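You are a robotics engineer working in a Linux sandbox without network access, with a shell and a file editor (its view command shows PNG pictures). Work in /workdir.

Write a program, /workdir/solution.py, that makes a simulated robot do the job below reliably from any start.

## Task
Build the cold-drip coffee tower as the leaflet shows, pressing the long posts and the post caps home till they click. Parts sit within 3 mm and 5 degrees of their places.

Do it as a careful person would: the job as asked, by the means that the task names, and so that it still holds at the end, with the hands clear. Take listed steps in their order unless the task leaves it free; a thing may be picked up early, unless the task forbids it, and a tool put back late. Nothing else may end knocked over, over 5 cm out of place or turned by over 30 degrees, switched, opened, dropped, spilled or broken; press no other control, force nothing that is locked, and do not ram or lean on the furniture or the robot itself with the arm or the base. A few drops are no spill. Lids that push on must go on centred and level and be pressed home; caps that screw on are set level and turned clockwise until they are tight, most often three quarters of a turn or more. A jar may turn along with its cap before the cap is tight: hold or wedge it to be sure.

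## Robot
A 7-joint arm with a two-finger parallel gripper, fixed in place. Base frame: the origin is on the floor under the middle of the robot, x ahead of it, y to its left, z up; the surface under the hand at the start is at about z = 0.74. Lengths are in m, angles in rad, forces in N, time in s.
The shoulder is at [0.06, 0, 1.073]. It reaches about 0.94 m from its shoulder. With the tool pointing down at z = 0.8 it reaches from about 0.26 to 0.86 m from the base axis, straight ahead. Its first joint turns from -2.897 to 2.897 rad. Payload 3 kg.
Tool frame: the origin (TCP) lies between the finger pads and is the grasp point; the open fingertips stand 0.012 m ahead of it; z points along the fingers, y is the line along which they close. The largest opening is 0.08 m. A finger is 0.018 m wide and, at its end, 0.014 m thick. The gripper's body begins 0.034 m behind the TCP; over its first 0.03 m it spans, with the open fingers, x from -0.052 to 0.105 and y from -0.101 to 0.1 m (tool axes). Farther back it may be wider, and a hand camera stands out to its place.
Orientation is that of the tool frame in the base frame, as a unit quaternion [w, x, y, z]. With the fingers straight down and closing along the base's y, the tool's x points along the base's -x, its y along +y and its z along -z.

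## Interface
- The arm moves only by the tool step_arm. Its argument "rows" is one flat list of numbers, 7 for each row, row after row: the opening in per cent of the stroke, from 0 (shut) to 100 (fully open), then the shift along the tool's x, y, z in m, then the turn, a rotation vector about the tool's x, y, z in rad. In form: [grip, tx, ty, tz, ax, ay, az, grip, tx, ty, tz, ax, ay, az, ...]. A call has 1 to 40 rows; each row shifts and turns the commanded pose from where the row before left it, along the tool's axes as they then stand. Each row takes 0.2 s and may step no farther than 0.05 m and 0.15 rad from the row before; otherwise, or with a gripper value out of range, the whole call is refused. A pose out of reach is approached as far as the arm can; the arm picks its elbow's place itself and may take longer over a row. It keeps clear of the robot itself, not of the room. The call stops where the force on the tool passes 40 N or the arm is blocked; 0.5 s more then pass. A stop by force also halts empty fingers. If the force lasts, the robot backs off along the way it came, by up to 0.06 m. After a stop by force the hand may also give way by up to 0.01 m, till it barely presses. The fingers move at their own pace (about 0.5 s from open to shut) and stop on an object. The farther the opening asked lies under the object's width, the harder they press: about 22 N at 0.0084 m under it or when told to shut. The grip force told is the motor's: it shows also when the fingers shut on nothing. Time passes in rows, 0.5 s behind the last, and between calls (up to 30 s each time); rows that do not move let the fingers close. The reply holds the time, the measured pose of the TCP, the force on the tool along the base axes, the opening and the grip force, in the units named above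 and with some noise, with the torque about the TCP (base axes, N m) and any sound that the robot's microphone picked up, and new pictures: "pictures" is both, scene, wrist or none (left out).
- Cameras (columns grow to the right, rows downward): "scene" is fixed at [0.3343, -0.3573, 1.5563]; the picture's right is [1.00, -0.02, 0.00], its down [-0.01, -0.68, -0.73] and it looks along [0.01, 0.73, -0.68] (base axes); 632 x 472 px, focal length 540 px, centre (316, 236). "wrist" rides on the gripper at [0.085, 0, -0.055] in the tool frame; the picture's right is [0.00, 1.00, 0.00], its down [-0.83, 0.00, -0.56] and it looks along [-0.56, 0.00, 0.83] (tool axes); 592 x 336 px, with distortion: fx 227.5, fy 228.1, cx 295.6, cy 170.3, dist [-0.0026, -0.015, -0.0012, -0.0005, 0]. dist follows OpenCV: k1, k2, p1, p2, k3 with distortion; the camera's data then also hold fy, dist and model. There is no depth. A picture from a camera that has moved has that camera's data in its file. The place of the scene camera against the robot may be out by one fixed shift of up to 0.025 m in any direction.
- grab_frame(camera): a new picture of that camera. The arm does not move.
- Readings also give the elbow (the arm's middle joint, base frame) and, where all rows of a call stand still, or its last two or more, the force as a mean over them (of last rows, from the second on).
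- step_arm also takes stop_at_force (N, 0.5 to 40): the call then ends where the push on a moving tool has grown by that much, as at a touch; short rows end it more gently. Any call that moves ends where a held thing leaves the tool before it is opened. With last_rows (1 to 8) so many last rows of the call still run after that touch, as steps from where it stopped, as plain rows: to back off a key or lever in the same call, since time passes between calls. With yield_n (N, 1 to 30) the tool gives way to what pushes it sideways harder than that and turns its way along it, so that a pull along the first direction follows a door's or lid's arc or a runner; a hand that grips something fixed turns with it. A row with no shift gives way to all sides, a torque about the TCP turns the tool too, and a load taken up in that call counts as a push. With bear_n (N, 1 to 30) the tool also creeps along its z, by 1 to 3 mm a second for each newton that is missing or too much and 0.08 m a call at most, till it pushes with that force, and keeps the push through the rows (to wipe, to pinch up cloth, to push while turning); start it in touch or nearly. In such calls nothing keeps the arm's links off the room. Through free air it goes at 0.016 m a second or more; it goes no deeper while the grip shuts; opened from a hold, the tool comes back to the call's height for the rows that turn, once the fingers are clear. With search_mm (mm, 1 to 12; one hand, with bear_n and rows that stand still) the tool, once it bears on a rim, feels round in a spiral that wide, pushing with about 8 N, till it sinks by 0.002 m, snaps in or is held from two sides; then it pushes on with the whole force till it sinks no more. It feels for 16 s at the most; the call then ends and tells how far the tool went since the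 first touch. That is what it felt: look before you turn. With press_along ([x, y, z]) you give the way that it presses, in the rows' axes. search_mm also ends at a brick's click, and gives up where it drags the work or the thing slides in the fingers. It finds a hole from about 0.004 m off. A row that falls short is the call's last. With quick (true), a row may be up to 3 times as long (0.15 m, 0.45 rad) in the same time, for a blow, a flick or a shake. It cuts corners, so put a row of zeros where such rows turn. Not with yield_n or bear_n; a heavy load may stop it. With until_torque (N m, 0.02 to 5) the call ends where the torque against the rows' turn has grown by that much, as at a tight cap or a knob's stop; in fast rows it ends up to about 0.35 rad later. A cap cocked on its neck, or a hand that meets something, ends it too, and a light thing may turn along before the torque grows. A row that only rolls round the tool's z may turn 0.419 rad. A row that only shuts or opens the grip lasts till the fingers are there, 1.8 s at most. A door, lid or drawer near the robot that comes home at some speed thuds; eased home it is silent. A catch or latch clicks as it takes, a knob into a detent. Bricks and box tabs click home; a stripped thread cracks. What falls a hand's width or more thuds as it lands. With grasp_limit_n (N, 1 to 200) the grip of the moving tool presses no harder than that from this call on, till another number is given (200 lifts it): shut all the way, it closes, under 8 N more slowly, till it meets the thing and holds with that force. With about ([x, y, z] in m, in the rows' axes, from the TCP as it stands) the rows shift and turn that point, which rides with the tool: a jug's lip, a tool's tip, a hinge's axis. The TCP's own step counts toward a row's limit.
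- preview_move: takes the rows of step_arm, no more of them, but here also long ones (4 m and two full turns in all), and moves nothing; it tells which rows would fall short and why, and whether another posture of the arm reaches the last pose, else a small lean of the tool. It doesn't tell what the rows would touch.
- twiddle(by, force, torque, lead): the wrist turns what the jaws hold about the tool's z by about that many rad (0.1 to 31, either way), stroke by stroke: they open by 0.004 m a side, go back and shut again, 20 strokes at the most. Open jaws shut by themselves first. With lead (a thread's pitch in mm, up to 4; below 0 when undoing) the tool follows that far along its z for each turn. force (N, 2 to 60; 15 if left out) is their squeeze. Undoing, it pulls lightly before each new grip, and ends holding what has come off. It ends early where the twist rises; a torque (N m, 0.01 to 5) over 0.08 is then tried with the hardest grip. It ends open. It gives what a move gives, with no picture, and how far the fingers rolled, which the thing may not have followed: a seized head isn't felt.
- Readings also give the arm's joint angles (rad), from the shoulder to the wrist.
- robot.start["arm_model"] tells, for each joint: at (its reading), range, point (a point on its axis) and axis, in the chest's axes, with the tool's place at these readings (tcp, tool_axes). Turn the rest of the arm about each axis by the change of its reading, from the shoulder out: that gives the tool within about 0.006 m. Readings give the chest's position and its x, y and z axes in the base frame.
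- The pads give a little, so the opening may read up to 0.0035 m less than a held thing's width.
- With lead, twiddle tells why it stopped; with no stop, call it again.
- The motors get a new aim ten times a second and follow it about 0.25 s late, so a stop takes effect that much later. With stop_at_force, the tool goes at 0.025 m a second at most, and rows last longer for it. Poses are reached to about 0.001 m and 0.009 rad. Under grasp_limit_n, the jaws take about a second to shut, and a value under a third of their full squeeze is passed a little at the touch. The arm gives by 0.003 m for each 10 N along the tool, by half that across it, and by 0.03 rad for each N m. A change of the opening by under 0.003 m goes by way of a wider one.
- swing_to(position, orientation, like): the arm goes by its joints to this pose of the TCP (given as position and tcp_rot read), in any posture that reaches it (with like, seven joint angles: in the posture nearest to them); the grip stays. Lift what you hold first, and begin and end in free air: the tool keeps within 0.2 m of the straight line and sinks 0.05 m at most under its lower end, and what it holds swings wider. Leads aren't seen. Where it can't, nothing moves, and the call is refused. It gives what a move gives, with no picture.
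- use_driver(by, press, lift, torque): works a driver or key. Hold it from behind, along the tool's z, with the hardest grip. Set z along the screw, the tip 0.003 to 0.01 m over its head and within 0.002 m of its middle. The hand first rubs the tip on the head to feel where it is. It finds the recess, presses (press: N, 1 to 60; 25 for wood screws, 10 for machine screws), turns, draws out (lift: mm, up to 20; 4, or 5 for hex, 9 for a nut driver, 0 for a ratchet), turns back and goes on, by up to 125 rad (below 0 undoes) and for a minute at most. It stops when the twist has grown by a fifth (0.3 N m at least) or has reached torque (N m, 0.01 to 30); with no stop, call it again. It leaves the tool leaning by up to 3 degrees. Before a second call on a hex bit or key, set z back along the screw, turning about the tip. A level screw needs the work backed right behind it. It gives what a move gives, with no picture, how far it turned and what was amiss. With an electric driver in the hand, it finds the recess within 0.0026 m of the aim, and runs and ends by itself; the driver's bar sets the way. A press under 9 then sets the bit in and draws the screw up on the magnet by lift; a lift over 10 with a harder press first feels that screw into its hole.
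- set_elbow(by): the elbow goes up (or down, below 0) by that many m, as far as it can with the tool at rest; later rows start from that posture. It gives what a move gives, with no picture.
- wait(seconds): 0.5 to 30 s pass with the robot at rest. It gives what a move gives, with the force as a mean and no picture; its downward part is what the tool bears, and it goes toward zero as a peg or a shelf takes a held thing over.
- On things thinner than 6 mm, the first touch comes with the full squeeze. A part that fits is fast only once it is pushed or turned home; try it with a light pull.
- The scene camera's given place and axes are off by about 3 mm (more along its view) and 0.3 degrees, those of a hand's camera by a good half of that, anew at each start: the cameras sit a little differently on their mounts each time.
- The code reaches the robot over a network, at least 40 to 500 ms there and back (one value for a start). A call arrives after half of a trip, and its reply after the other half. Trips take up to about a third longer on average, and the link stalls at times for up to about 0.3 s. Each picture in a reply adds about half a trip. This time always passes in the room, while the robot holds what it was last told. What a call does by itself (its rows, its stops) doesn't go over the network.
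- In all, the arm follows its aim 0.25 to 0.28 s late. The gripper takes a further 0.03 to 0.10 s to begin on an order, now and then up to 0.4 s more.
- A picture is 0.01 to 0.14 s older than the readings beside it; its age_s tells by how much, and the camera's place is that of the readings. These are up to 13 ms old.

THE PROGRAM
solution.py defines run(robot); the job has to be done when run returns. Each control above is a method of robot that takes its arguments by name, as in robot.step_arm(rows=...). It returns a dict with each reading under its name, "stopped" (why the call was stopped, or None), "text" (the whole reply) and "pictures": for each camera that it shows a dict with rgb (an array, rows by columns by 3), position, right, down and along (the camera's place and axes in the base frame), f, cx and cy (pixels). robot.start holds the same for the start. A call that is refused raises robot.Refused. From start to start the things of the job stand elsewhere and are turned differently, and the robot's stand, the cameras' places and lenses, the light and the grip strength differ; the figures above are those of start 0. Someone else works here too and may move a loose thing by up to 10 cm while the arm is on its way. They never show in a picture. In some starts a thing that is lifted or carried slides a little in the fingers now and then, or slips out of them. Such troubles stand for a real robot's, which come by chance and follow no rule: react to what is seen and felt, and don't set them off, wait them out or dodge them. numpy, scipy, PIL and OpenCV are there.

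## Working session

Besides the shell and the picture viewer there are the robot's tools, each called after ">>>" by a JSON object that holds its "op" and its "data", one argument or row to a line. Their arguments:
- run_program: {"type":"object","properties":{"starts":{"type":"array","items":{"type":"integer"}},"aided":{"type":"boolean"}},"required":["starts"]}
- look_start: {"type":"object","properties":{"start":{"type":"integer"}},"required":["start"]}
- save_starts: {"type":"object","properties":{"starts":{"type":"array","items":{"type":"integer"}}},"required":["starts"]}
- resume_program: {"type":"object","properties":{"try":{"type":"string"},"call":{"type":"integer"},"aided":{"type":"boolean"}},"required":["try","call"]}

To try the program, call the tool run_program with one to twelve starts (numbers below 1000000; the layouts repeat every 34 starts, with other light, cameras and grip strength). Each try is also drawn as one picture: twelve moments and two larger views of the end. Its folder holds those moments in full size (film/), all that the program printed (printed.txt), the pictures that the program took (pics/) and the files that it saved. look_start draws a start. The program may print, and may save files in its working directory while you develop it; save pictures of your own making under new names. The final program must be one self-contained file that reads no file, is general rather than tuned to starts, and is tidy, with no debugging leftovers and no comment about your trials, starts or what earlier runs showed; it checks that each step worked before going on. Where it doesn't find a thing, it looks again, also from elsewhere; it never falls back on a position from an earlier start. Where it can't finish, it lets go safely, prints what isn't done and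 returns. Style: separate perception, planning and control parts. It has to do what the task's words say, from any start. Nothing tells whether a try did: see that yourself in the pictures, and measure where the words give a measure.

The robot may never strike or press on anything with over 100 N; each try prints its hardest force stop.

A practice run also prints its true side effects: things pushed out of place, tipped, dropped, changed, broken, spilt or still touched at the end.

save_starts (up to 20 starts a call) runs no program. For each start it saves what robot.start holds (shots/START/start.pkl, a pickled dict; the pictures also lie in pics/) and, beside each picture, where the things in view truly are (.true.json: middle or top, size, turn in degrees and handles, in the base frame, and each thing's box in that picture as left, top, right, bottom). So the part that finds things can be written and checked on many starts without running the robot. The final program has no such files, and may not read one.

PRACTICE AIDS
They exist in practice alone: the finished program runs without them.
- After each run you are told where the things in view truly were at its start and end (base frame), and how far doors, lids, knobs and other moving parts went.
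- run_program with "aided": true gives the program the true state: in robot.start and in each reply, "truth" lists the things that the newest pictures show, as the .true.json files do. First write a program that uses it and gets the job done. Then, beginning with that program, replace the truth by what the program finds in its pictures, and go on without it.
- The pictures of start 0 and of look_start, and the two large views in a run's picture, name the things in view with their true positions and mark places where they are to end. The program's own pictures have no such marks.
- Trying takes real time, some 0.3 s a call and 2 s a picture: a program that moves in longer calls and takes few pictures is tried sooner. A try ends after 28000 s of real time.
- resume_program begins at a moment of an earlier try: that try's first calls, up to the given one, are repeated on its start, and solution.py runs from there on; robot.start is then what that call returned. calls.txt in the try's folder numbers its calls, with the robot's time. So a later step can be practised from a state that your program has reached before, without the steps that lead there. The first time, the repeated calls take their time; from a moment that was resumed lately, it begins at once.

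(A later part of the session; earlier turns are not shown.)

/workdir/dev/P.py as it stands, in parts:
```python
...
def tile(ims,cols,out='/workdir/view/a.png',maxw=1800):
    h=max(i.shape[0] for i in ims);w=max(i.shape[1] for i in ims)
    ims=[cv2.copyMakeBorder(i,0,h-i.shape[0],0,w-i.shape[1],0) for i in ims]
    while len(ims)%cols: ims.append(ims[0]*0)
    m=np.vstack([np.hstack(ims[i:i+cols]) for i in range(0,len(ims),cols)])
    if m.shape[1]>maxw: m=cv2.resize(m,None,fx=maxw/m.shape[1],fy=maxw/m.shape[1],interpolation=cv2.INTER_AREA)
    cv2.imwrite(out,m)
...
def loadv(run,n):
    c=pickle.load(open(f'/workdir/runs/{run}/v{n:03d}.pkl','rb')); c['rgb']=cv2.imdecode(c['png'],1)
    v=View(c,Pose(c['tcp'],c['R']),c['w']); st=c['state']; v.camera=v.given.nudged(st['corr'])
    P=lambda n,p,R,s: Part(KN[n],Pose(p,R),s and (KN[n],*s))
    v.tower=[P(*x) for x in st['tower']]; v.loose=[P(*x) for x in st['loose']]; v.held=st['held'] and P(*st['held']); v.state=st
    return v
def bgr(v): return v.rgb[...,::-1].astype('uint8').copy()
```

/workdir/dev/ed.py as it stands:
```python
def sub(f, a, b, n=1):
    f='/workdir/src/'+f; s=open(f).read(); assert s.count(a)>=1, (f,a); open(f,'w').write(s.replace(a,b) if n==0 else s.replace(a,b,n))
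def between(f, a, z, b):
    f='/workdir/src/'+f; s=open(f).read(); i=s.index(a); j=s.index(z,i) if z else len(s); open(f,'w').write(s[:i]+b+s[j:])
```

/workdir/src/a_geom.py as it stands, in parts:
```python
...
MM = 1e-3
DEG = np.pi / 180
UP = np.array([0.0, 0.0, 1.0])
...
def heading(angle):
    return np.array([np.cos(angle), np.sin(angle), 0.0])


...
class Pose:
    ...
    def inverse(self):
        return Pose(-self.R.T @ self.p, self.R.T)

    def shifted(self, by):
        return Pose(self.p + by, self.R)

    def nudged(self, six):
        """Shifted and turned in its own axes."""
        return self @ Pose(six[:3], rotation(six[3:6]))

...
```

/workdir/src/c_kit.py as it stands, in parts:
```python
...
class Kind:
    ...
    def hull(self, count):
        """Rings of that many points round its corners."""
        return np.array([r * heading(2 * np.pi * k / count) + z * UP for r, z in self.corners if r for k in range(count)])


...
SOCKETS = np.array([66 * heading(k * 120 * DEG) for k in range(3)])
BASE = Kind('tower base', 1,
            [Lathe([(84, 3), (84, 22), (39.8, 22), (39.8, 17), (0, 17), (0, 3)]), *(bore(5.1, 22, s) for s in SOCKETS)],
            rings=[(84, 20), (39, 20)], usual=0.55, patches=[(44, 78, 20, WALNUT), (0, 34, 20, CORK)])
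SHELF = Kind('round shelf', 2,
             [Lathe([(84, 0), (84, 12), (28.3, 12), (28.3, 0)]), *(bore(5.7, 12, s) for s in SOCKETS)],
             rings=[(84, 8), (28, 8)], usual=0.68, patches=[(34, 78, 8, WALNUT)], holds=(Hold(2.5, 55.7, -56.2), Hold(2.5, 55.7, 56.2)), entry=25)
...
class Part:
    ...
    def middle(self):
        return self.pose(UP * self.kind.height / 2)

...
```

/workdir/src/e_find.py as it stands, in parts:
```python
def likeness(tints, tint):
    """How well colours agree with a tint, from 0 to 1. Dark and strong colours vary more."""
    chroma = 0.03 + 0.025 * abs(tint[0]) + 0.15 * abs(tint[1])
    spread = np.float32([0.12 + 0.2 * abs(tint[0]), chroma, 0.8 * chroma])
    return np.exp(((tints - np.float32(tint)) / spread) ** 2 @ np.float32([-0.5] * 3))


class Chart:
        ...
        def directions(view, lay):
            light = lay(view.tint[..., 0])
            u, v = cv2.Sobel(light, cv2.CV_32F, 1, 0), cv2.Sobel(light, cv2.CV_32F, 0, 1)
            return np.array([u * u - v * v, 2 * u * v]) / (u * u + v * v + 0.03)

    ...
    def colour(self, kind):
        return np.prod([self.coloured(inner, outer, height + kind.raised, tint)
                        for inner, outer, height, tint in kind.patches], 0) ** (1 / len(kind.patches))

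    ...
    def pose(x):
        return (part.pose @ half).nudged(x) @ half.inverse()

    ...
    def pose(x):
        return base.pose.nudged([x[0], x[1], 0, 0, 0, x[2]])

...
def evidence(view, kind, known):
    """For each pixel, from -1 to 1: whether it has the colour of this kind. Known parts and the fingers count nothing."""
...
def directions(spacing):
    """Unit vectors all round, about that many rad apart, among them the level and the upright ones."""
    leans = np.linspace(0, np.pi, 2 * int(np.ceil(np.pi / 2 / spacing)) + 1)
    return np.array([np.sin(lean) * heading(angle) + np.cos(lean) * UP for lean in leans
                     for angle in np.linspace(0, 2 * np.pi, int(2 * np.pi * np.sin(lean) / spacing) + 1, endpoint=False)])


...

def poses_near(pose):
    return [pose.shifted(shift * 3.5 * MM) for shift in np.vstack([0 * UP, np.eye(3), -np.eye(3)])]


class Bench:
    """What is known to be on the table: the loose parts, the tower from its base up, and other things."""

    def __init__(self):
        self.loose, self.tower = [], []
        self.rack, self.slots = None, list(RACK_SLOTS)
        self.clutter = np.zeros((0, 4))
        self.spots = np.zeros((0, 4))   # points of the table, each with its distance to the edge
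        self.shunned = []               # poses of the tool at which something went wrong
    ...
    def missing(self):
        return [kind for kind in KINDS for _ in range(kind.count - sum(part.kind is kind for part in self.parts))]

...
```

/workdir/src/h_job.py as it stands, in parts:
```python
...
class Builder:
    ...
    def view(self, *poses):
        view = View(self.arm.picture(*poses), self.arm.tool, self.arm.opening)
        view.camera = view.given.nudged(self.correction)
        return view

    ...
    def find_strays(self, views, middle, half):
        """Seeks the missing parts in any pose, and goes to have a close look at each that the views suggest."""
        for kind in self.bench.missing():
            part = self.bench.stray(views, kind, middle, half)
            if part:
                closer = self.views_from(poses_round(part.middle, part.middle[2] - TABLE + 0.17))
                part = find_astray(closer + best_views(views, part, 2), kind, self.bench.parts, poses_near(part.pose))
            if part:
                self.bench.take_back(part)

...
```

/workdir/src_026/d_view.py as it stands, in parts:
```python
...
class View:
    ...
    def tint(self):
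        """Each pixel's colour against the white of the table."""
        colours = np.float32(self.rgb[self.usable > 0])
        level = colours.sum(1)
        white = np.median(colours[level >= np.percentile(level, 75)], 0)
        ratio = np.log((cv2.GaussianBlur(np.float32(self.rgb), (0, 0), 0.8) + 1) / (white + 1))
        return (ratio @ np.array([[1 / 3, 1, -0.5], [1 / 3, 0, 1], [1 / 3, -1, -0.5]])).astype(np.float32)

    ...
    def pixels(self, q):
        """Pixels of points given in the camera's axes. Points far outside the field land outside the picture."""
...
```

```bash
cd /workdir; tail -8 runs/030_start71/log.txt | cut -c1-200;  grep -n "TAKE\|TROUBLE\|FORCED\|ASTRAY\|ADD\|HEARD\|elbow\|STOP\|END\|Error" runs/030_start73/log.txt | cut -c1-200; tail -22 runs/030_start73/log.txt | head -14 | cut -c1-200
```

```text
    self.travel(self.raised(within_reach(hover.shifted(backdrop_shift(way, hover, self.bench.tower))), 0.02))
    ~~~~~~~~~~~^^^^^^^^^^^^^^^^^^^^^^^^^^^^^^^^^^^^^^^^^^^^^^^^^^^^^^^^^^^^^^^^^^^^^^^^^^^^^^^^^^^^^^^^^^^^^^
  File "solution.py", line 2070, in _travel
    for i in range(7 * min(k, 2), len(rows), 7): rows[i] = min(100, (b.held.kind.width + 12) / .8)
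                                                                     ^^^^^^^^^^^^^^^^^
AttributeError: 'Kind' object has no attribute 'width'

END cpu 39 s, t 151, calls 52, tower 1, clicks 0
3:TAKE glass carafe call 40 t 99 at [784.4 460.4   0. ] lean 0 pitch 20->20 turn 8->2 hold 91 cost 3.4 goal [181. 549.   0.] lean 0
5:  TROUBLE ('the glass carafe is not where it was',) call 43
9:TAKE post cap call 49 t 161 at [629.8 567.    0. ] lean 0 pitch 10->10 turn 5->-28 hold 3 cost 2.0 goal [181. 549.   0.] lean 0
17:  ADD post cap [180.4 548.9   0. ] lean 0 to 0
18:TAKE long post call 65 t 215 at [751.9 328.    5. ] lean 0 pitch 0->0 turn -31->-5 hold 165 cost 1.5 goal [491.4 439.4  12.5] lean 0
23:      STOP call 75 ['position: [0.5733, 0.4185, 0.9584]', 'contact_force: [-0.9, 1.2, 1.3]', 'grip_width: 0.0001', 'gripper_force: 18.1', 'joint angles: [0.812, 0.457, -0.147, 1.737, 0.082, 0.946, 
24:  TROUBLE ('the part slipped out of the fingers',) call 75
29:  ASTRAY long post views [29, 30, 31] -> None
32:  ASTRAY long post views [32, 33, 34, 35, 36, 37, 38, 39, 40, 41, 42, 43, 44, 45, 46, 47, 48, 49, 50, 51, 52, 53, 54, 55] -> None
33:TAKE long post call 131 t 407 at [800.9 293.5   5. ] lean 0 pitch 10->10 turn -37->-5 hold 165 cost 2.1 goal [491.5 439.5  12.5] lean 0
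50:      HEARD  snap net 1 call 155 F [-0.4 -0.1  2.7] z 210.5
52:TAKE long post call 156 t 487 at [849.7 259.1   5. ] lean 0 pitch 20->20 turn 7->19 hold 165 cost 3.7 goal [598.6 480.3  12.5] lean 0
85:AttributeError: 'Kind' object has no attribute 'width'
87:END cpu 126 s, t 504, calls 166, tower 2, clicks 1
         ~~~~~~~^^^
  File "solution.py", line 1941, in build
    self.advance(step)
    ~~~~~~~~~~~~^^^^^^
  File "solution.py", line 2077, in _advance
    _advance0(b, step)
    ~~~~~~~~~^^^^^^^^^
  File "solution.py", line 1903, in advance
    self.fit(step, way)
    ~~~~~~~~^^^^^^^^^^^
  File "solution.py", line 1828, in fit
    seat, grip = self.line_up(step, way)
                 ~~~~~~~~~~~~^^^^^^^^^^^
  File "solution.py", line 1812, in line_up
```

```bash
cd /workdir; sed -i 's/(b.held.kind.width + 12)/(b.way.take.hold.width + 12)/' dev/drop.py; python dev/t.py 030_start73:29,30,31; cat dev/t.py
```

```text
exec(open('/workdir/dev/P.py').read())
ims=[]
for a in sys.argv[1:]:
    run,ns=a.split(':')
    ims+=[bgr(loadv(run,int(n))) for n in ns.split(',')]
tile(ims,3)
```

View /workdir/view/a.png

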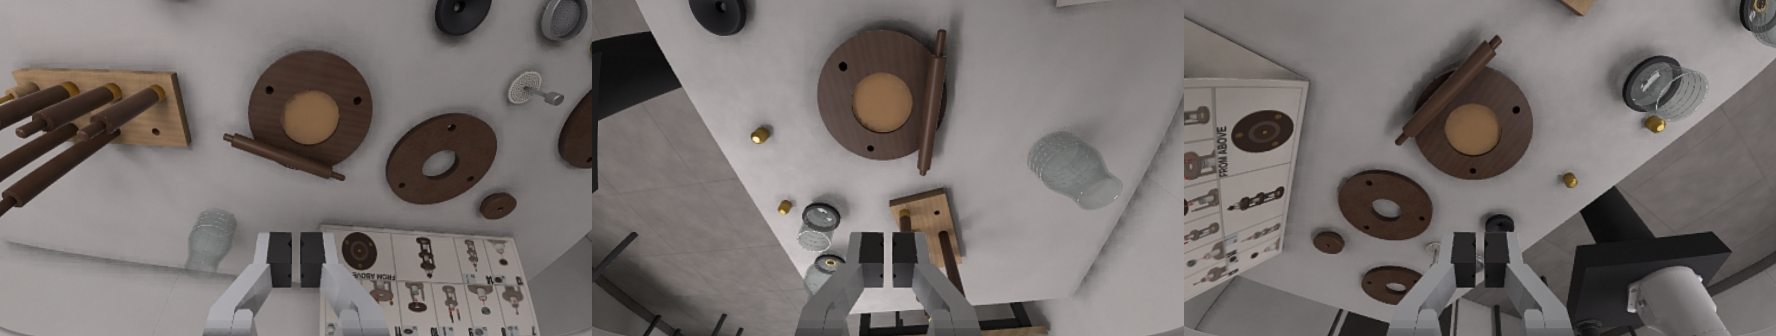

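```bash
cd /workdir; python - <<'E'
exec(open('dev/ed.py').read())
between('e_find.py', "def evidence(", "def directions(", '''def evidence(view, kind, known):
    """For each pixel, from -1 to 1: whether it shows a part of this kind that is not yet known.

    That goes by colour. On the flat top of a wooden disc, a wooden part is told by its shading.
    """
    def covered(solids):
        mask = np.zeros(view.usable.shape, np.uint8)
        for points in map(view.camera.inverse(), solids):
            if points[:, 2].min() > 0.01:
                cv2.fillConvexPoly(mask, cv2.convexHull(view.pixels(points).clip(-1e4, 1e4).astype(np.int32)), 1)
        return mask

    def ring(part, radius, centre=(0, 0, 0)):
        return part.pose([(centre + radius * heading(angle)) * MM + part.kind.height * UP for angle in np.arange(24) * 15 * DEG])

    def hulls(parts):
        return cv2.dilate(covered(part.pose(part.kind.hull(12)) for part in parts), None, iterations=3) > 0

    alike = cv2.dilate(np.max([likeness(view.tint, tint) for tint in kind.tints], 0), None)
    signs = np.clip(3 * alike - 1, -1, 1)
    same = [part for part in known if part.kind.tints & kind.tints]
    discs = [part for part in same if part.kind in (BASE, SHELF)]
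    shown = np.where(hulls(same), 0, np.where(hulls(known), signs.clip(0), signs))
    slopes = np.hypot(*np.gradient(cv2.GaussianBlur(view.tint[..., 0], (0, 0), 1.0)))
    shaded = np.minimum(signs, np.clip(cv2.GaussianBlur(slopes, (0, 0), 1.5) / 0.02 - 1, -0.3, 1))
    for disc in discs:
        inner = disc.kind.rings[1][0]
        rims = covered([ring(disc, inner + 6), *(ring(disc, 10, socket) for socket in SOCKETS)])
        hidden = hulls(part for part in same if part is not disc and part.pose(UP * part.kind.height)[2] > disc.middle[2] + 0.01)
        shown = np.where((covered([ring(disc, 78)]) > rims) & ~hidden, shaded, shown)
        shown = np.where((covered([ring(disc, inner - 10)]) > 0) & ~hidden, signs.clip(-0.3), shown)
    return (shown * view.usable).astype(np.float32)


''')
E
cat > dev/evi.py <<'E'
exec(open('/workdir/dev/P.py').read())
ims=[]
for a in sys.argv[1:]:
    run,ns=a.split(':')
    for n in ns.split(','):
        v=loadv(run,int(n)); B=Bench(); B.tower,B.loose=v.tower,v.loose; e=evidence(v,B.missing()[0],B.parts)
        im=bgr(v)*.6; im[...,1]+=e.clip(0)*150; im[...,0]+=(-e).clip(0)*90; ims.append(im.clip(0,255).astype('uint8'))
tile(ims,3)
E
python dev/astray.py 030_start73:29,30,31 029_start72:29,30,31 029_start73:36,37,38; python dev/evi.py 030_start73:29,30,31 029_start72:29,30,31 029_start73:36,37,38
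```

```text
030_start73 [29, 30, 31] long post mid [612.71 459.22  32.18] lean 90 to 125 sup 0.87 n 387; guess 13 of 90, 4.4+7.1 s
029_start72 [29, 30, 31] long post mid [343.37 390.98  28.25] lean 98 to 160 sup 0.72 n 303; guess 3 of 90, 4.6+7.3 s
029_start73 [36, 37, 38] long post mid [655.45 422.11  28.95] lean 77 to 145 sup 0.86 n 332; guess 1 of 90, 5.7+7.8 s
```

View /workdir/view/a.png

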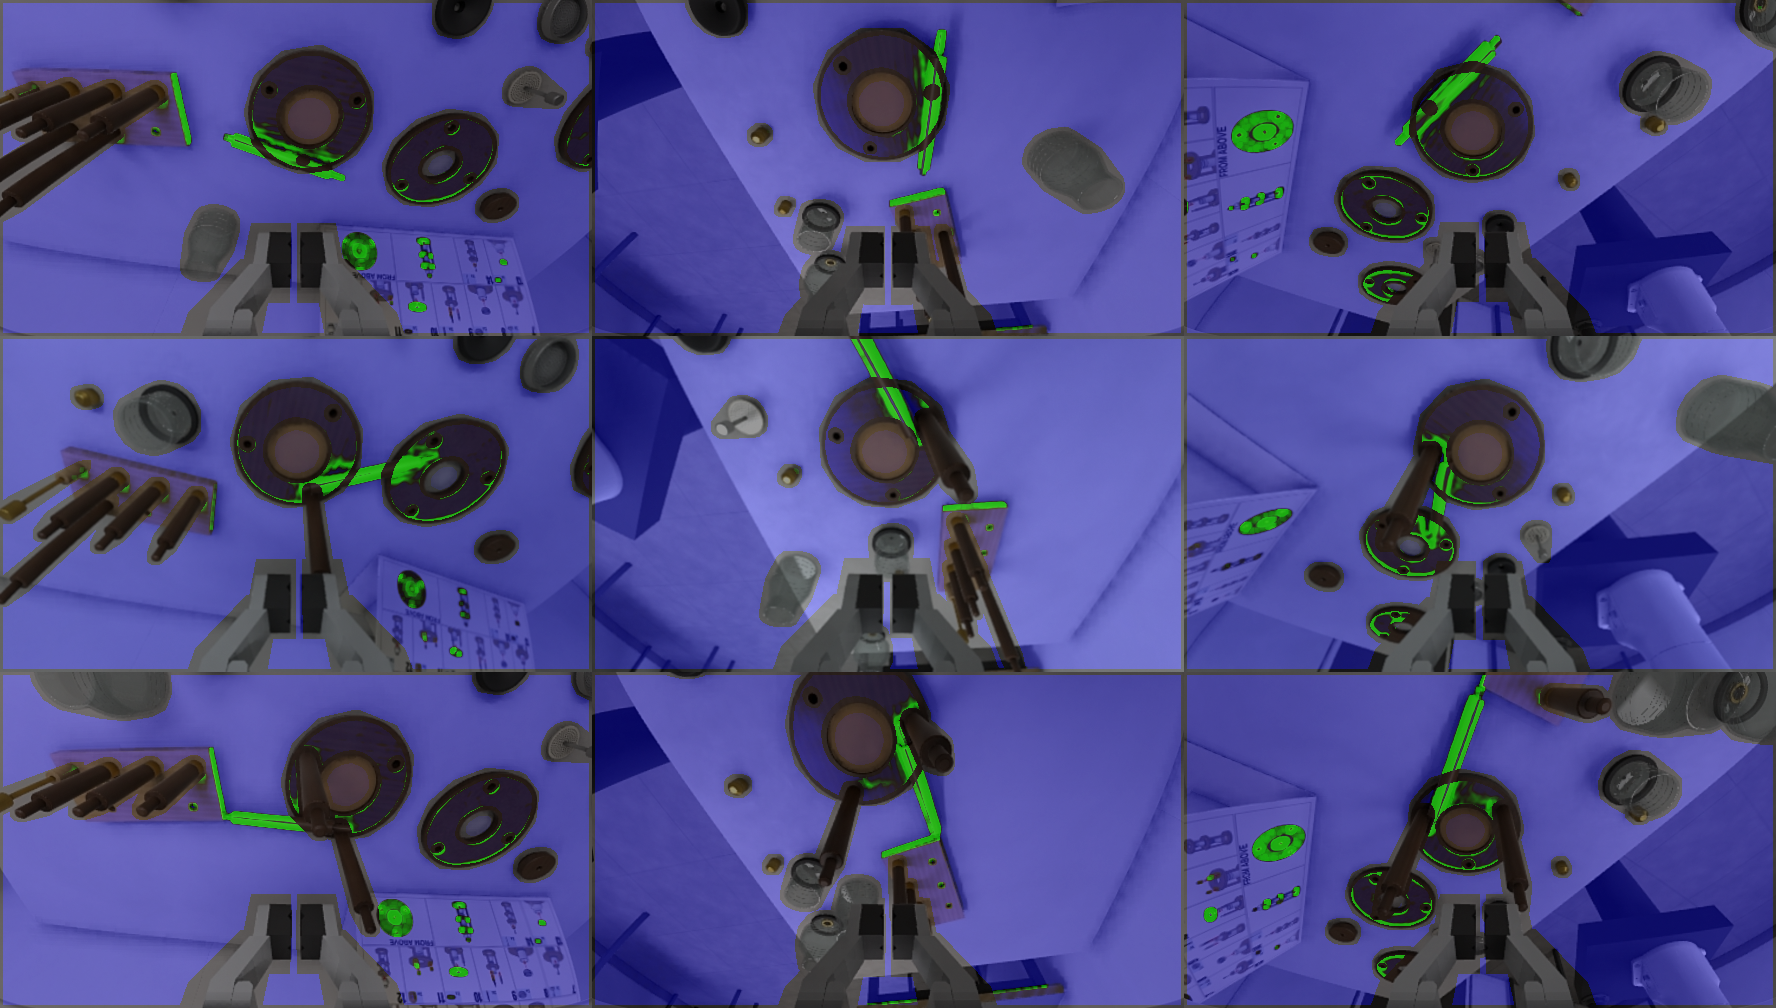

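```bash
cd /workdir; python - <<'E'
exec(open('dev/ed.py').read())
sub('e_find.py', "(covered([ring(disc, 78)]) > rims) & ~hidden", "(cv2.erode(covered([ring(disc, 80)]) & ~rims, None, iterations=2) > 0) & ~hidden")
between('e_find.py', "def poses_near(", "class Bench:", '''def poses_near(part):
    """Poses that are easily mistaken for that of a part: a little to each side, and end for end."""
    reverse = part.pose.nudged([0, 0, part.kind.height, np.pi, 0, 0])
    return ([part.pose.shifted(shift * 3.5 * MM) for shift in np.vstack([0 * UP, np.eye(3), -np.eye(3)])]
            + [reverse.shifted(shift * MM * reverse.axis) for shift in (-12, 0, 12) if part.kind is not SHELF])


''')
sub('h_job.py', "poses_near(part.pose)", "poses_near(part)")
E
dev/mk.sh dev/drop.py
```

```text
built
```

>>> {"op": "run_program", "data": {
  "starts": [71,72,73,74,75,76]
}}

```text
start 71: the program ran to its end; ended at 364 s after 96 calls; force stops 0; side effects: none; picture: runs/031_start71/film.png
truly, at the start (base frame, m): tower base middle [0.545, 0.415, 0.751], turned -72.0 degrees; short post middle [0.666, 0.29, 0.822], turned -58.0 degrees; short post middle [0.696, 0.242, 0.822], turned -58.0 degrees; short post middle [0.726, 0.195, 0.822], turned -58.0 degrees; round shelf middle [0.359, 0.564, 0.746], turned -52.0 degrees; round shelf middle [0.047, 0.62, 0.746], turned 59.0 degrees; glass carafe middle [0.408, 0.181, 0.792], turned -82.0 degrees; funnel lid middle [0.298, 0.415, 0.75], turned 43.0 degrees; grounds cylinder middle [0.538, 0.041, 0.777], turned 117.0 degrees; filter disc middle [0.242, 0.347, 0.769], turned 136.0 degrees; shower lid middle [0.15, 0.481, 0.749], turned -51.0 degrees; water flask middle [0.685, -0.058, 0.792], turned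 -99.0 degrees; flask lid middle [0.255, 0.758, 0.75], turned 61.0 degrees; valve needle middle [0.754, 0.15, 0.807], turned -58.0 degrees; long post middle [0.723, 0.304, 0.839], turned -58.0 degrees; post cap middle [0.367, 0.389, 0.751], turned 119.0 degrees
truly, at the end (base frame, m): tower base middle [0.545, 0.415, 0.751], turned -72.0 degrees; short post middle [0.666, 0.29, 0.822], turned -58.0 degrees; short post middle [0.696, 0.242, 0.822], turned -58.0 degrees; short post middle [0.726, 0.195, 0.822], turned -58.0 degrees; round shelf middle [0.359, 0.564, 0.746], turned -52.0 degrees; round shelf middle [0.047, 0.62, 0.746], turned 59.0 degrees; glass carafe middle [0.408, 0.181, 0.792], turned -82.0 degrees; funnel lid middle [0.298, 0.415, 0.75], turned 43.0 degrees; grounds cylinder middle [0.538, 0.041, 0.777], turned 117.0 degrees; filter disc middle [0.242, 0.347, 0.769], turned 136.0 degrees; shower lid middle [0.15, 0.481, 0.749], turned -51.0 degrees; water flask middle [0.685, -0.058, 0.792], turned -99.0 degrees; flask lid middle [0.255, 0.758, 0.75], turned 61.0 degrees; valve needle middle [0.754, 0.15, 0.807], turned -58.0 degrees; long post middle [0.566, 0.4, 0.772], turned -124.0 degrees; post cap middle [0.367, 0.389, 0.751], turned 119.0 degrees
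Setback: the part slipped out of the fingers.
Setback: the fingers met something over the long post.
Setback: the fingers met something over the long post.
Setback: the fingers met something over the long post.
Not done: these parts are not in the tower: long post, long post, long post, glass carafe, funnel lid, round shelf, grounds cylinder, filter disc, shower lid, short post, short post, short post, round shelf, post cap, post cap, post cap, water flask, flask lid, valve needle.

start 72: the program ran to its end; ended at 792 s after 240 calls; force stops 0; side effects: none; picture: runs/031_start72/film.png
truly, at the start (base frame, m): tower base middle [0.425, 0.315, 0.751], turned -131.0 degrees; short post middle [0.589, 0.297, 0.822], turned -46.0 degrees; short post middle [0.627, 0.256, 0.822], turned -46.0 degrees; short post middle [0.666, 0.216, 0.822], turned -46.0 degrees; round shelf middle [0.26, 0.463, 0.746], turned -59.0 degrees; round shelf middle [-0.013, 0.564, 0.746], turned 147.0 degrees; glass carafe middle [0.444, 0.01, 0.792], turned 175.0 degrees; funnel lid middle [0.185, 0.302, 0.75], turned 101.0 degrees; grounds cylinder middle [0.535, 0.194, 0.777], turned -124.0 degrees; filter disc middle [0.258, 0.233, 0.769], turned 108.0 degrees; shower lid middle [0.118, 0.372, 0.749], turned -61.0 degrees; water flask middle [0.706, -0.091, 0.792], turned -7.0 degrees; flask lid middle [0.203, 0.659, 0.75], turned -51.0 degrees; valve needle middle [0.703, 0.178, 0.807], turned -46.0 degrees; long post middle [0.641, 0.323, 0.839], turned -46.0 degrees; post cap middle [0.34, 0.194, 0.751], turned 134.0 degrees
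truly, at the end (base frame, m): tower base middle [0.425, 0.315, 0.751], turned -131.0 degrees; short post middle [0.589, 0.297, 0.822], turned -46.0 degrees; short post middle [0.627, 0.256, 0.822], turned -46.0 degrees; short post middle [0.666, 0.216, 0.822], turned -46.0 degrees; round shelf middle [0.26, 0.463, 0.746], turned -59.0 degrees; round shelf middle [-0.013, 0.564, 0.746], turned 147.0 degrees; glass carafe middle [0.444, 0.01, 0.792], turned 175.0 degrees; funnel lid middle [0.185, 0.302, 0.75], turned 101.0 degrees; grounds cylinder middle [0.535, 0.194, 0.777], turned -124.0 degrees; filter disc middle [0.258, 0.233, 0.769], turned 108.0 degrees; shower lid middle [0.118, 0.372, 0.749], turned -61.0 degrees; water flask middle [0.706, -0.091, 0.792], turned -7.0 degrees; flask lid middle [0.203, 0.659, 0.75], turned -51.0 degrees; valve needle middle [0.703, 0.178, 0.807], turned -46.0 degrees; long post middle [0.363, 0.293, 0.844], turned 19.0 degrees; post cap middle [0.34, 0.194, 0.751], turned 134.0 degrees
Setback: the part slipped out of the fingers.
Setback: the arm has no clear way.
Setback: the arm has no clear way.
Not done: these parts are not in the tower: glass carafe, funnel lid, round shelf, grounds cylinder, filter disc, shower lid, short post, short post, short post, round shelf, post cap, post cap, post cap, water flask, flask lid, valve needle.

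start 73: the program ran to its end; ended at 592 s after 175 calls; force stops 0; side effects: none; picture: runs/031_start73/film.png
truly, at the start (base frame, m): tower base middle [0.557, 0.428, 0.751], turned -39.0 degrees; short post middle [0.706, 0.292, 0.822], turned -35.0 degrees; short post middle [0.751, 0.26, 0.822], turned -35.0 degrees; short post middle [0.797, 0.227, 0.822], turned -35.0 degrees; round shelf middle [0.42, 0.612, 0.746], turned 34.0 degrees; round shelf middle [0.154, 0.688, 0.746], turned 85.0 degrees; glass carafe middle [0.785, 0.46, 0.792], turned 123.0 degrees; funnel lid middle [0.349, 0.408, 0.75], turned -39.0 degrees; grounds cylinder middle [0.59, 0.194, 0.777], turned -42.0 degrees; filter disc middle [0.288, 0.551, 0.769], turned -43.0 degrees; shower lid middle [0.235, 0.479, 0.749], turned -22.0 degrees; water flask middle [0.673, 0.072, 0.792], turned -27.0 degrees; flask lid middle [0.349, 0.762, 0.75], turned 58.0 degrees; valve needle middle [0.84, 0.197, 0.807], turned -35.0 degrees; long post middle [0.753, 0.327, 0.839], turned -35.0 degrees; post cap middle [0.527, 0.165, 0.751], turned -48.0 degrees
truly, at the end (base frame, m): tower base middle [0.557, 0.428, 0.751], turned -39.0 degrees; short post middle [0.706, 0.292, 0.822], turned -35.0 degrees; short post middle [0.751, 0.26, 0.822], turned -35.0 degrees; short post middle [0.797, 0.227, 0.822], turned -35.0 degrees; round shelf middle [0.42, 0.612, 0.746], turned 34.0 degrees; round shelf middle [0.154, 0.688, 0.746], turned 85.0 degrees; glass carafe middle [0.182, 0.549, 0.792], turned 163.0 degrees; funnel lid middle [0.349, 0.408, 0.75], turned -39.0 degrees; grounds cylinder middle [0.59, 0.194, 0.777], turned -42.0 degrees; filter disc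 middle [0.288, 0.551, 0.769], turned -43.0 degrees; shower lid middle [0.235, 0.479, 0.749], turned -22.0 degrees; water flask middle [0.673, 0.072, 0.792], turned -27.0 degrees; flask lid middle [0.349, 0.762, 0.75], turned 58.0 degrees; valve needle middle [0.84, 0.197, 0.807], turned -35.0 degrees; long post middle [0.492, 0.439, 0.844], turned 10.0 degrees; post cap middle [0.527, 0.165, 0.751], turned -48.0 degrees
Setback: the part slipped out of the fingers.
Setback: the part slipped out of the fingers.
Setback: the hand cannot get at the long post.
Setback: the hand cannot get at the long post.
Not done: these parts are not in the tower: long post, glass carafe, funnel lid, round shelf, grounds cylinder, filter disc, shower lid, short post, short post, short post, round shelf, post cap, post cap, post cap, water flask, flask lid, valve needle.

start 74: the program ran to its end; ended at 492 s after 137 calls; force stops 0; side effects: none; picture: runs/031_start74/film.png
truly, at the start (base frame, m): tower base middle [0.424, 0.388, 0.751], turned 134.0 degrees; short post middle [0.649, 0.327, 0.822], turned -46.0 degrees; short post middle [0.688, 0.286, 0.822], turned -46.0 degrees; short post middle [0.727, 0.246, 0.822], turned -46.0 degrees; round shelf middle [0.294, 0.547, 0.746], turned -43.0 degrees; round shelf middle [0.045, 0.642, 0.746], turned -3.0 degrees; glass carafe middle [0.487, 0.194, 0.792], turned 63.0 degrees; funnel lid middle [0.241, 0.334, 0.75], turned -134.0 degrees; grounds cylinder middle [0.525, 0.01, 0.777], turned -64.0 degrees; filter disc middle [0.198, 0.716, 0.769], turned -133.0 degrees; shower lid middle [0.14, 0.41, 0.749], turned -56.0 degrees; water flask middle [0.691, 0.094, 0.792], turned -150.0 degrees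; flask lid middle [0.248, 0.777, 0.75], turned -83.0 degrees; valve needle middle [0.764, 0.208, 0.807], turned -46.0 degrees; long post middle [0.702, 0.353, 0.839], turned -46.0 degrees; post cap middle [0.186, 0.47, 0.751], turned 68.0 degrees
truly, at the end (base frame, m): tower base middle [0.424, 0.388, 0.751], turned 134.0 degrees; short post middle [0.649, 0.327, 0.822], turned -46.0 degrees; short post middle [0.688, 0.286, 0.822], turned -46.0 degrees; short post middle [0.727, 0.246, 0.822], turned -46.0 degrees; round shelf middle [0.294, 0.547, 0.746], turned -43.0 degrees; round shelf middle [0.045, 0.642, 0.746], turned -3.0 degrees; glass carafe middle [0.487, 0.194, 0.792], turned 63.0 degrees; funnel lid middle [0.241, 0.334, 0.75], turned -134.0 degrees; grounds cylinder middle [0.525, 0.01, 0.777], turned -64.0 degrees; filter disc middle [0.198, 0.716, 0.769], turned -133.0 degrees; shower lid middle [0.14, 0.41, 0.749], turned -56.0 degrees; water flask middle [0.691, 0.094, 0.792], turned -150.0 degrees; flask lid middle [0.248, 0.777, 0.75], turned -83.0 degrees; valve needle middle [0.764, 0.208, 0.807], turned -46.0 degrees; long post middle [0.487, 0.369, 0.845], turned -100.0 degrees; post cap middle [0.186, 0.47, 0.751], turned 68.0 degrees
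Setback: the part slipped out of the fingers.
Setback: the long post does not sit right.
Setback: the arm was stopped (out of reach).
Setback: the arm was stopped (out of reach).
Stopped: the arm was stopped (out of reach).
Not done: these parts are not in the tower: long post, long post, glass carafe, funnel lid, round shelf, grounds cylinder, filter disc, shower lid, short post, short post, short post, round shelf, post cap, post cap, post cap, water flask, flask lid, valve needle.
Not done: a post or a cap was not heard to click home.

start 75: the program ran to its end; ended at 463 s after 164 calls; force stops 0; side effects: none; picture: runs/031_start75/film.png
truly, at the start (base frame, m): tower base middle [0.589, 0.076, 0.751], turned -15.0 degrees; short post middle [0.745, -0.034, 0.822], turned -95.0 degrees; short post middle [0.741, -0.09, 0.822], turned -95.0 degrees; short post middle [0.736, -0.145, 0.822], turned -95.0 degrees; round shelf middle [0.662, 0.316, 0.746], turned -97.0 degrees; round shelf middle [0.579, 0.538, 0.746], turned 102.0 degrees; glass carafe middle [0.465, -0.171, 0.792], turned 93.0 degrees; funnel lid middle [0.435, 0.219, 0.75], turned -83.0 degrees; grounds cylinder middle [0.643, -0.219, 0.777], turned 161.0 degrees; filter disc middle [0.523, 0.346, 0.769], turned -171.0 degrees; shower lid middle [0.441, 0.377, 0.749], turned 53.0 degrees; water flask middle [0.522, -0.315, 0.792], turned -105.0 degrees; flask lid middle [0.743, 0.546, 0.75], turned -146.0 degrees; valve needle middle [0.731, -0.198, 0.807], turned -95.0 degrees; long post middle [0.8, -0.056, 0.839], turned -95.0 degrees; post cap middle [0.482, -0.062, 0.751], turned 108.0 degrees
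truly, at the end (base frame, m): tower base middle [0.589, 0.076, 0.751], turned -15.0 degrees; short post middle [0.745, -0.034, 0.822], turned -95.0 degrees; short post middle [0.741, -0.09, 0.822], turned -95.0 degrees; short post middle [0.736, -0.145, 0.822], turned -95.0 degrees; round shelf middle [0.662, 0.316, 0.746], turned -97.0 degrees; round shelf middle [0.579, 0.538, 0.746], turned 102.0 degrees; glass carafe middle [0.465, -0.171, 0.792], turned 93.0 degrees; funnel lid middle [0.435, 0.219, 0.75], turned -83.0 degrees; grounds cylinder middle [0.643, -0.219, 0.777], turned 161.0 degrees; filter disc middle [0.523, 0.346, 0.769], turned -171.0 degrees; shower lid middle [0.441, 0.377, 0.749], turned 53.0 degrees; water flask middle [0.522, -0.315, 0.792], turned -105.0 degrees; flask lid middle [0.743, 0.546, 0.75], turned -146.0 degrees; valve needle middle [0.731, -0.198, 0.807], turned -95.0 degrees; long post middle [0.525, 0.059, 0.844], turned -155.0 degrees; post cap middle [0.482, -0.062, 0.751], turned 108.0 degrees
Setback: the part slipped out of the fingers.
Not done: these parts are not in the tower: glass carafe, funnel lid, round shelf, grounds cylinder, filter disc, shower lid, short post, short post, short post, round shelf, post cap, post cap, post cap, water flask, flask lid, valve needle.

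start 76: the program ran to its end; ended at 528 s after 204 calls; force stops 0; side effects: none; picture: runs/031_start76/film.png
truly, at the start (base frame, m): tower base middle [0.522, 0.465, 0.751], turned 143.0 degrees; short post middle [0.672, 0.331, 0.822], turned -76.0 degrees; short post middle [0.685, 0.276, 0.822], turned -76.0 degrees; short post middle [0.699, 0.222, 0.822], turned -76.0 degrees; round shelf middle [0.384, 0.655, 0.746], turned 135.0 degrees; round shelf middle [0.109, 0.756, 0.746], turned 30.0 degrees; glass carafe middle [0.555, 0.155, 0.792], turned 60.0 degrees; funnel lid middle [0.32, 0.441, 0.75], turned 48.0 degrees; grounds cylinder middle [0.655, 0.051, 0.777], turned 28.0 degrees; filter disc middle [0.369, 0.337, 0.769], turned -177.0 degrees; shower lid middle [0.203, 0.577, 0.749], turned -32.0 degrees; water flask middle [0.831, 0.025, 0.792], turned 16.0 degrees; flask lid middle [0.3, 0.801, 0.75], turned -7.0 degrees; valve needle middle [0.711, 0.17, 0.807], turned -76.0 degrees; long post middle [0.731, 0.327, 0.839], turned -76.0 degrees; post cap middle [0.592, 0.359, 0.751], turned 35.0 degrees
truly, at the end (base frame, m): tower base middle [0.522, 0.465, 0.751], turned 143.0 degrees; short post middle [0.672, 0.331, 0.822], turned -76.0 degrees; short post middle [0.685, 0.276, 0.822], turned -76.0 degrees; short post middle [0.699, 0.222, 0.822], turned -76.0 degrees; round shelf middle [0.384, 0.655, 0.746], turned 135.0 degrees; round shelf middle [0.109, 0.756, 0.746], turned 30.0 degrees; glass carafe middle [0.555, 0.155, 0.792], turned 60.0 degrees; funnel lid middle [0.32, 0.441, 0.75], turned 48.0 degrees; filter disc middle [0.369, 0.337, 0.769], turned -177.0 degrees; shower lid middle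 [0.203, 0.577, 0.749], turned -32.0 degrees; water flask middle [0.831, 0.025, 0.792], turned 16.0 degrees; flask lid middle [0.3, 0.801, 0.75], turned -7.0 degrees; valve needle middle [0.711, 0.17, 0.807], turned -76.0 degrees; long post middle [0.497, 0.525, 0.844], turned -107.0 degrees; post cap middle [0.242, 0.486, 0.751], turned -144.0 degrees; long post middle [0.483, 0.412, 0.844], turned -117.0 degrees
Setback: the part slipped out of the fingers.
Not done: these parts are not in the tower: glass carafe, funnel lid, round shelf, grounds cylinder, filter disc, shower lid, short post, short post, short post, round shelf, post cap, post cap, post cap, water flask, flask lid, valve needle.
```

```bash
cd /workdir; wc -l src/*.py; ls dev; for n in 71 73 74; do echo "== $n"; grep -n "TAKE\|TROUBLE\|FORCED\|ASTRAY\|ADD\|HEARD\|elbow\|STOP\|END\|Error" runs/031_start$n/log.txt | cut -c1-200; done
```

```text
  112 src/a_geom.py
   85 src/b_shape.py
  181 src/c_kit.py
  175 src/d_view.py
  467 src/e_find.py
  440 src/f_plan.py
  116 src/g_arm.py
  419 src/h_job.py
 1995 total
P.py
astray.py
cal.py
cal2.py
cal3.py
col.py
debug.py
det.py
drop.py
drops.json
ed.py
ev.sh
evi.py
fall.py
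inh.py
lay.py
lay2.py
lean.py
lib0.py
lib1.py
lib2.py
m1.py
main_survey.py
meas.py
mk.sh
mont.py
nd.py
ov.py
ov2.py
plan.py
prof.py
resume.py
shape.py
shape2.py
show.py
t.py
tr.py
x_elbow.py
== 71
1:    elbow low 40 [ 0.9 -0.7 -0.7  2.6 -0.4  1.4  0.4]
4:TAKE long post call 41 t 104 at [722.4 303.6   5. ] lean 0 pitch 0->0 turn 77->1 hold 165 cost 1.5 goal [495.1 459.3  12.5] lean 0
9:  FORCED DROP ('long post', 1, 0.6) [589.2 385.4 217.9]
10:  TROUBLE ('the part slipped out of the fingers',) call 51
15:  ASTRAY long post views [22, 23, 24] -> long post [642.9 346.4  32.5] lean 91 to 146
16:  ASTRAY long post views [25, 26, 27, 24, 22] -> long post [642.9 346.3  32.4] lean 91 to 146
17:  ADD long post [642.9 346.3  32.4] lean 91 to 146
18:TAKE long post call 64 t 207 at [642.9 346.3  32.4] lean 91 pitch -1->-2 turn -73->-74 hold 90 cost 12.7 goal [648.3  53.2  10. ] lean 90
21:  TROUBLE ('the fingers met something over the long post',) call 69
26:TAKE long post call 76 t 264 at [643.1 346.2  32.4] lean 91 pitch 1->2 turn 107->106 hold 90 cost 13.1 goal [648.3  53.2  10. ] lean 90
29:  TROUBLE ('the fingers met something over the long post',) call 81
34:TAKE long post call 88 t 317 at [643.2 346.3  32.4] lean 91 pitch -1->-2 turn -73->-74 hold 90 cost 18.7 goal [648.3  53.2  10. ] lean 90
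37:  TROUBLE ('the fingers met something over the long post',) call 93
39:END cpu 99 s, t 364, calls 97, tower 1, clicks 0
== 73
3:TAKE glass carafe call 40 t 99 at [784.4 460.1   0. ] lean 0 pitch 20->20 turn 8->2 hold 91 cost 3.4 goal [181. 549.   0.] lean 0
11:  ADD glass carafe [181.1 549.5   0. ] lean 0 to 0
13:TAKE post cap call 55 t 164 at [630.2 566.7   0. ] lean 0 pitch 27->27 turn 65->17 hold 3 cost 21.7 goal [581. 117.   0.] lean 0
21:  ADD post cap [581.4 115.4   0. ] lean 0 to 0
22:TAKE long post call 71 t 217 at [751.4 328.    5. ] lean 0 pitch 0->0 turn -31->-5 hold 165 cost 1.5 goal [491.6 439.4  12.5] lean 0
38:      HEARD  snap net 1 call 95 F [-0.2  1.1  0.5] z 210.5
40:TAKE long post call 96 t 272 at [800.5 293.4   5. ] lean 0 pitch 10->10 turn -37->19 hold 165 cost 2.1 goal [598.2 480.3  12.5] lean 0
56:      HEARD  snap net 2 call 119 F [-1.3  0.   1.7] z 210.5
58:TAKE long post call 120 t 315 at [849.5 258.8   5. ] lean 0 pitch 20->20 turn 7->46 hold 165 cost 3.8 goal [580.2 367.9  12.5] lean 0
63:  FORCED DROP ('long post', 3, 0.6) [637.2 386.3 240.8]
64:  TROUBLE ('the part slipped out of the fingers',) call 131
69:  ASTRAY long post views [36, 37, 38] -> long post [737.2 401.2   5.8] lean 75 to 165
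70:  ASTRAY long post views [39, 40, 41, 38, 37] -> long post [737.2 401.1   5.8] lean 75 to 165
71:  ADD long post [737.2 401.1   5.8] lean 75 to 165
72:TAKE long post call 145 t 391 at [737.2 401.1   5.8] lean 75 pitch -13->2 turn -53->-61 hold 115 cost 11.0 goal [467.5 501.   10. ] lean 90
75:      STOP call 153 ['position: [0.622, 0.433, 0.8071]', 'contact_force: [-0.7, -0.5, -0.5]', 'mean force: [-0.05, -0.05, 0.17]', 'grip_width: 0.0001', 'gripper_force: 18.0', 'joint angles: [0.726,
76:  TROUBLE ('the part slipped out of the fingers',) call 153
81:  ASTRAY long post views [43, 44, 45] -> long post [744.3 427.3   6.2] lean 77 to 167
82:  ASTRAY long post views [46, 47, 48, 45, 43] -> long post [744.5 427.2   5.9] lean 77 to 167
83:  ADD long post [744.5 427.2   5.9] lean 77 to 167
84:  TROUBLE ('the hand cannot get at the long post',) call 166
89:  TROUBLE ('the hand cannot get at the long post',) call 172
91:END cpu 212 s, t 592, calls 176, tower 3, clicks 2
== 74
5:TAKE long post call 48 t 124 at [702.3 354.4   5. ] lean 0 pitch 0->0 turn -45->-4 hold 165 cost 1.5 goal [376.4 344.   12.5] lean 0
10:  FORCED DROP ('long post', 1, 0.3) [594.4 396.1 212.5]
11:  TROUBLE ('the part slipped out of the fingers',) call 58
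15:  ASTRAY long post views [25, 26, 27] -> long post [654.6 371.1   6.8] lean 89 to -162
16:  ASTRAY long post views [28, 29, 30, 27, 26] -> long post [652.3 366.7  10.4] lean 90 to -162
17:  ADD long post [652.3 366.7  10.4] lean 90 to -162
18:TAKE long post call 70 t 231 at [652.3 366.7  10.4] lean 90 pitch 2->2 turn -15->159 hold 90 cost 2.9 goal [ 95.8 475.2  10. ] lean 90
23:    elbow low 26 [ 0.8  0.7  0.6  2.1 -0.7  0.6 -2.3]
27:  ADD long post [ 97.  475.2  10. ] lean 90 to 60
31:TAKE long post call 93 t 325 at [ 93.1 477.7  10. ] lean 90 pitch -26->64 turn -19->-57 hold 165 cost 20.2 goal [487.4 371.3  12.5] lean 0
36:    elbow low 125 [ 2.5  1.  -1.4  2.5 -0.4  0.4  1.9]
44:  TROUBLE ('the long post does not sit right',) call 114
46:    elbow low 6 [ 2.6 -0.2 -1.9  2.2 -0.2  0.9 -0.2]
47:    elbow low 13 [ 2.8 -0.3 -2.   2.1 -0.4  1.   1.9]
48:    elbow low 132 [ 2.6 -1.  -1.6  1.9 -1.   1.4 -1.7]
52:  ASTRAY long post views [41, 42, 43] -> long post [487.5 371.2  11. ] lean 0 to 0
53:    elbow low 5 [ 2.5 -0.2 -1.8  2.2 -0.2  0.9 -0.2]
54:    elbow low 12 [ 2.8 -0.3 -1.9  2.1 -0.3  1.   1.9]
55:    elbow low 126 [ 2.6 -1.  -1.6  1.9 -1.   1.4 -1.7]
56:  ASTRAY long post views [44, 45, 46, 43, 42] -> long post [487.6 370.9  10.9] lean 0 to 0
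57:TAKE long post call 130 t 458 at [743.3 311.5   5. ] lean 0 pitch 0->0 turn -40->-4 hold 165 cost 1.5 goal [376.5 344.1  12.5] lean 0
58:      STOP call 131 ['position: [0.7255, 0.3125, 1.0112]', 'contact_force: [1.0, 0.5, 0.1]', 'grip_width: 0.0284', 'gripper_force: 0.1', 'joint angles: [2.859, -1.26, -1.621, 1.176, -1.257, 1.649, 
59:  TROUBLE ('the arm was stopped (out of reach)',) call 131
61:    elbow low 137 [ 2.7 -1.3 -1.6  1.4 -1.3  1.6  0.2]
62:      STOP call 136 ['position: [0.7126, 0.3306, 1.0009]', 'contact_force: [0.0, -0.1, 0.3]', 'grip_width: 0.0042', 'gripper_force: 0.0', 'joint angles: [2.857, -1.276, -1.614, 1.232, -1.279, 1.625
63:  TROUBLE ('the arm was stopped (out of reach)',) call 136
65:      STOP call 137 ['position: [0.7128, 0.3294, 1.0071]', 'contact_force: [-0.3, -0.2, -0.2]', 'grip_width: 0.0042', 'gripper_force: 0.0', 'joint angles: [2.857, -1.267, -1.611, 1.227, -1.272, 1.6
66:  TROUBLE ('the arm was stopped (out of reach)',) call 137
67:END cpu 132 s, t 492, calls 138, tower 2, clicks 0
```

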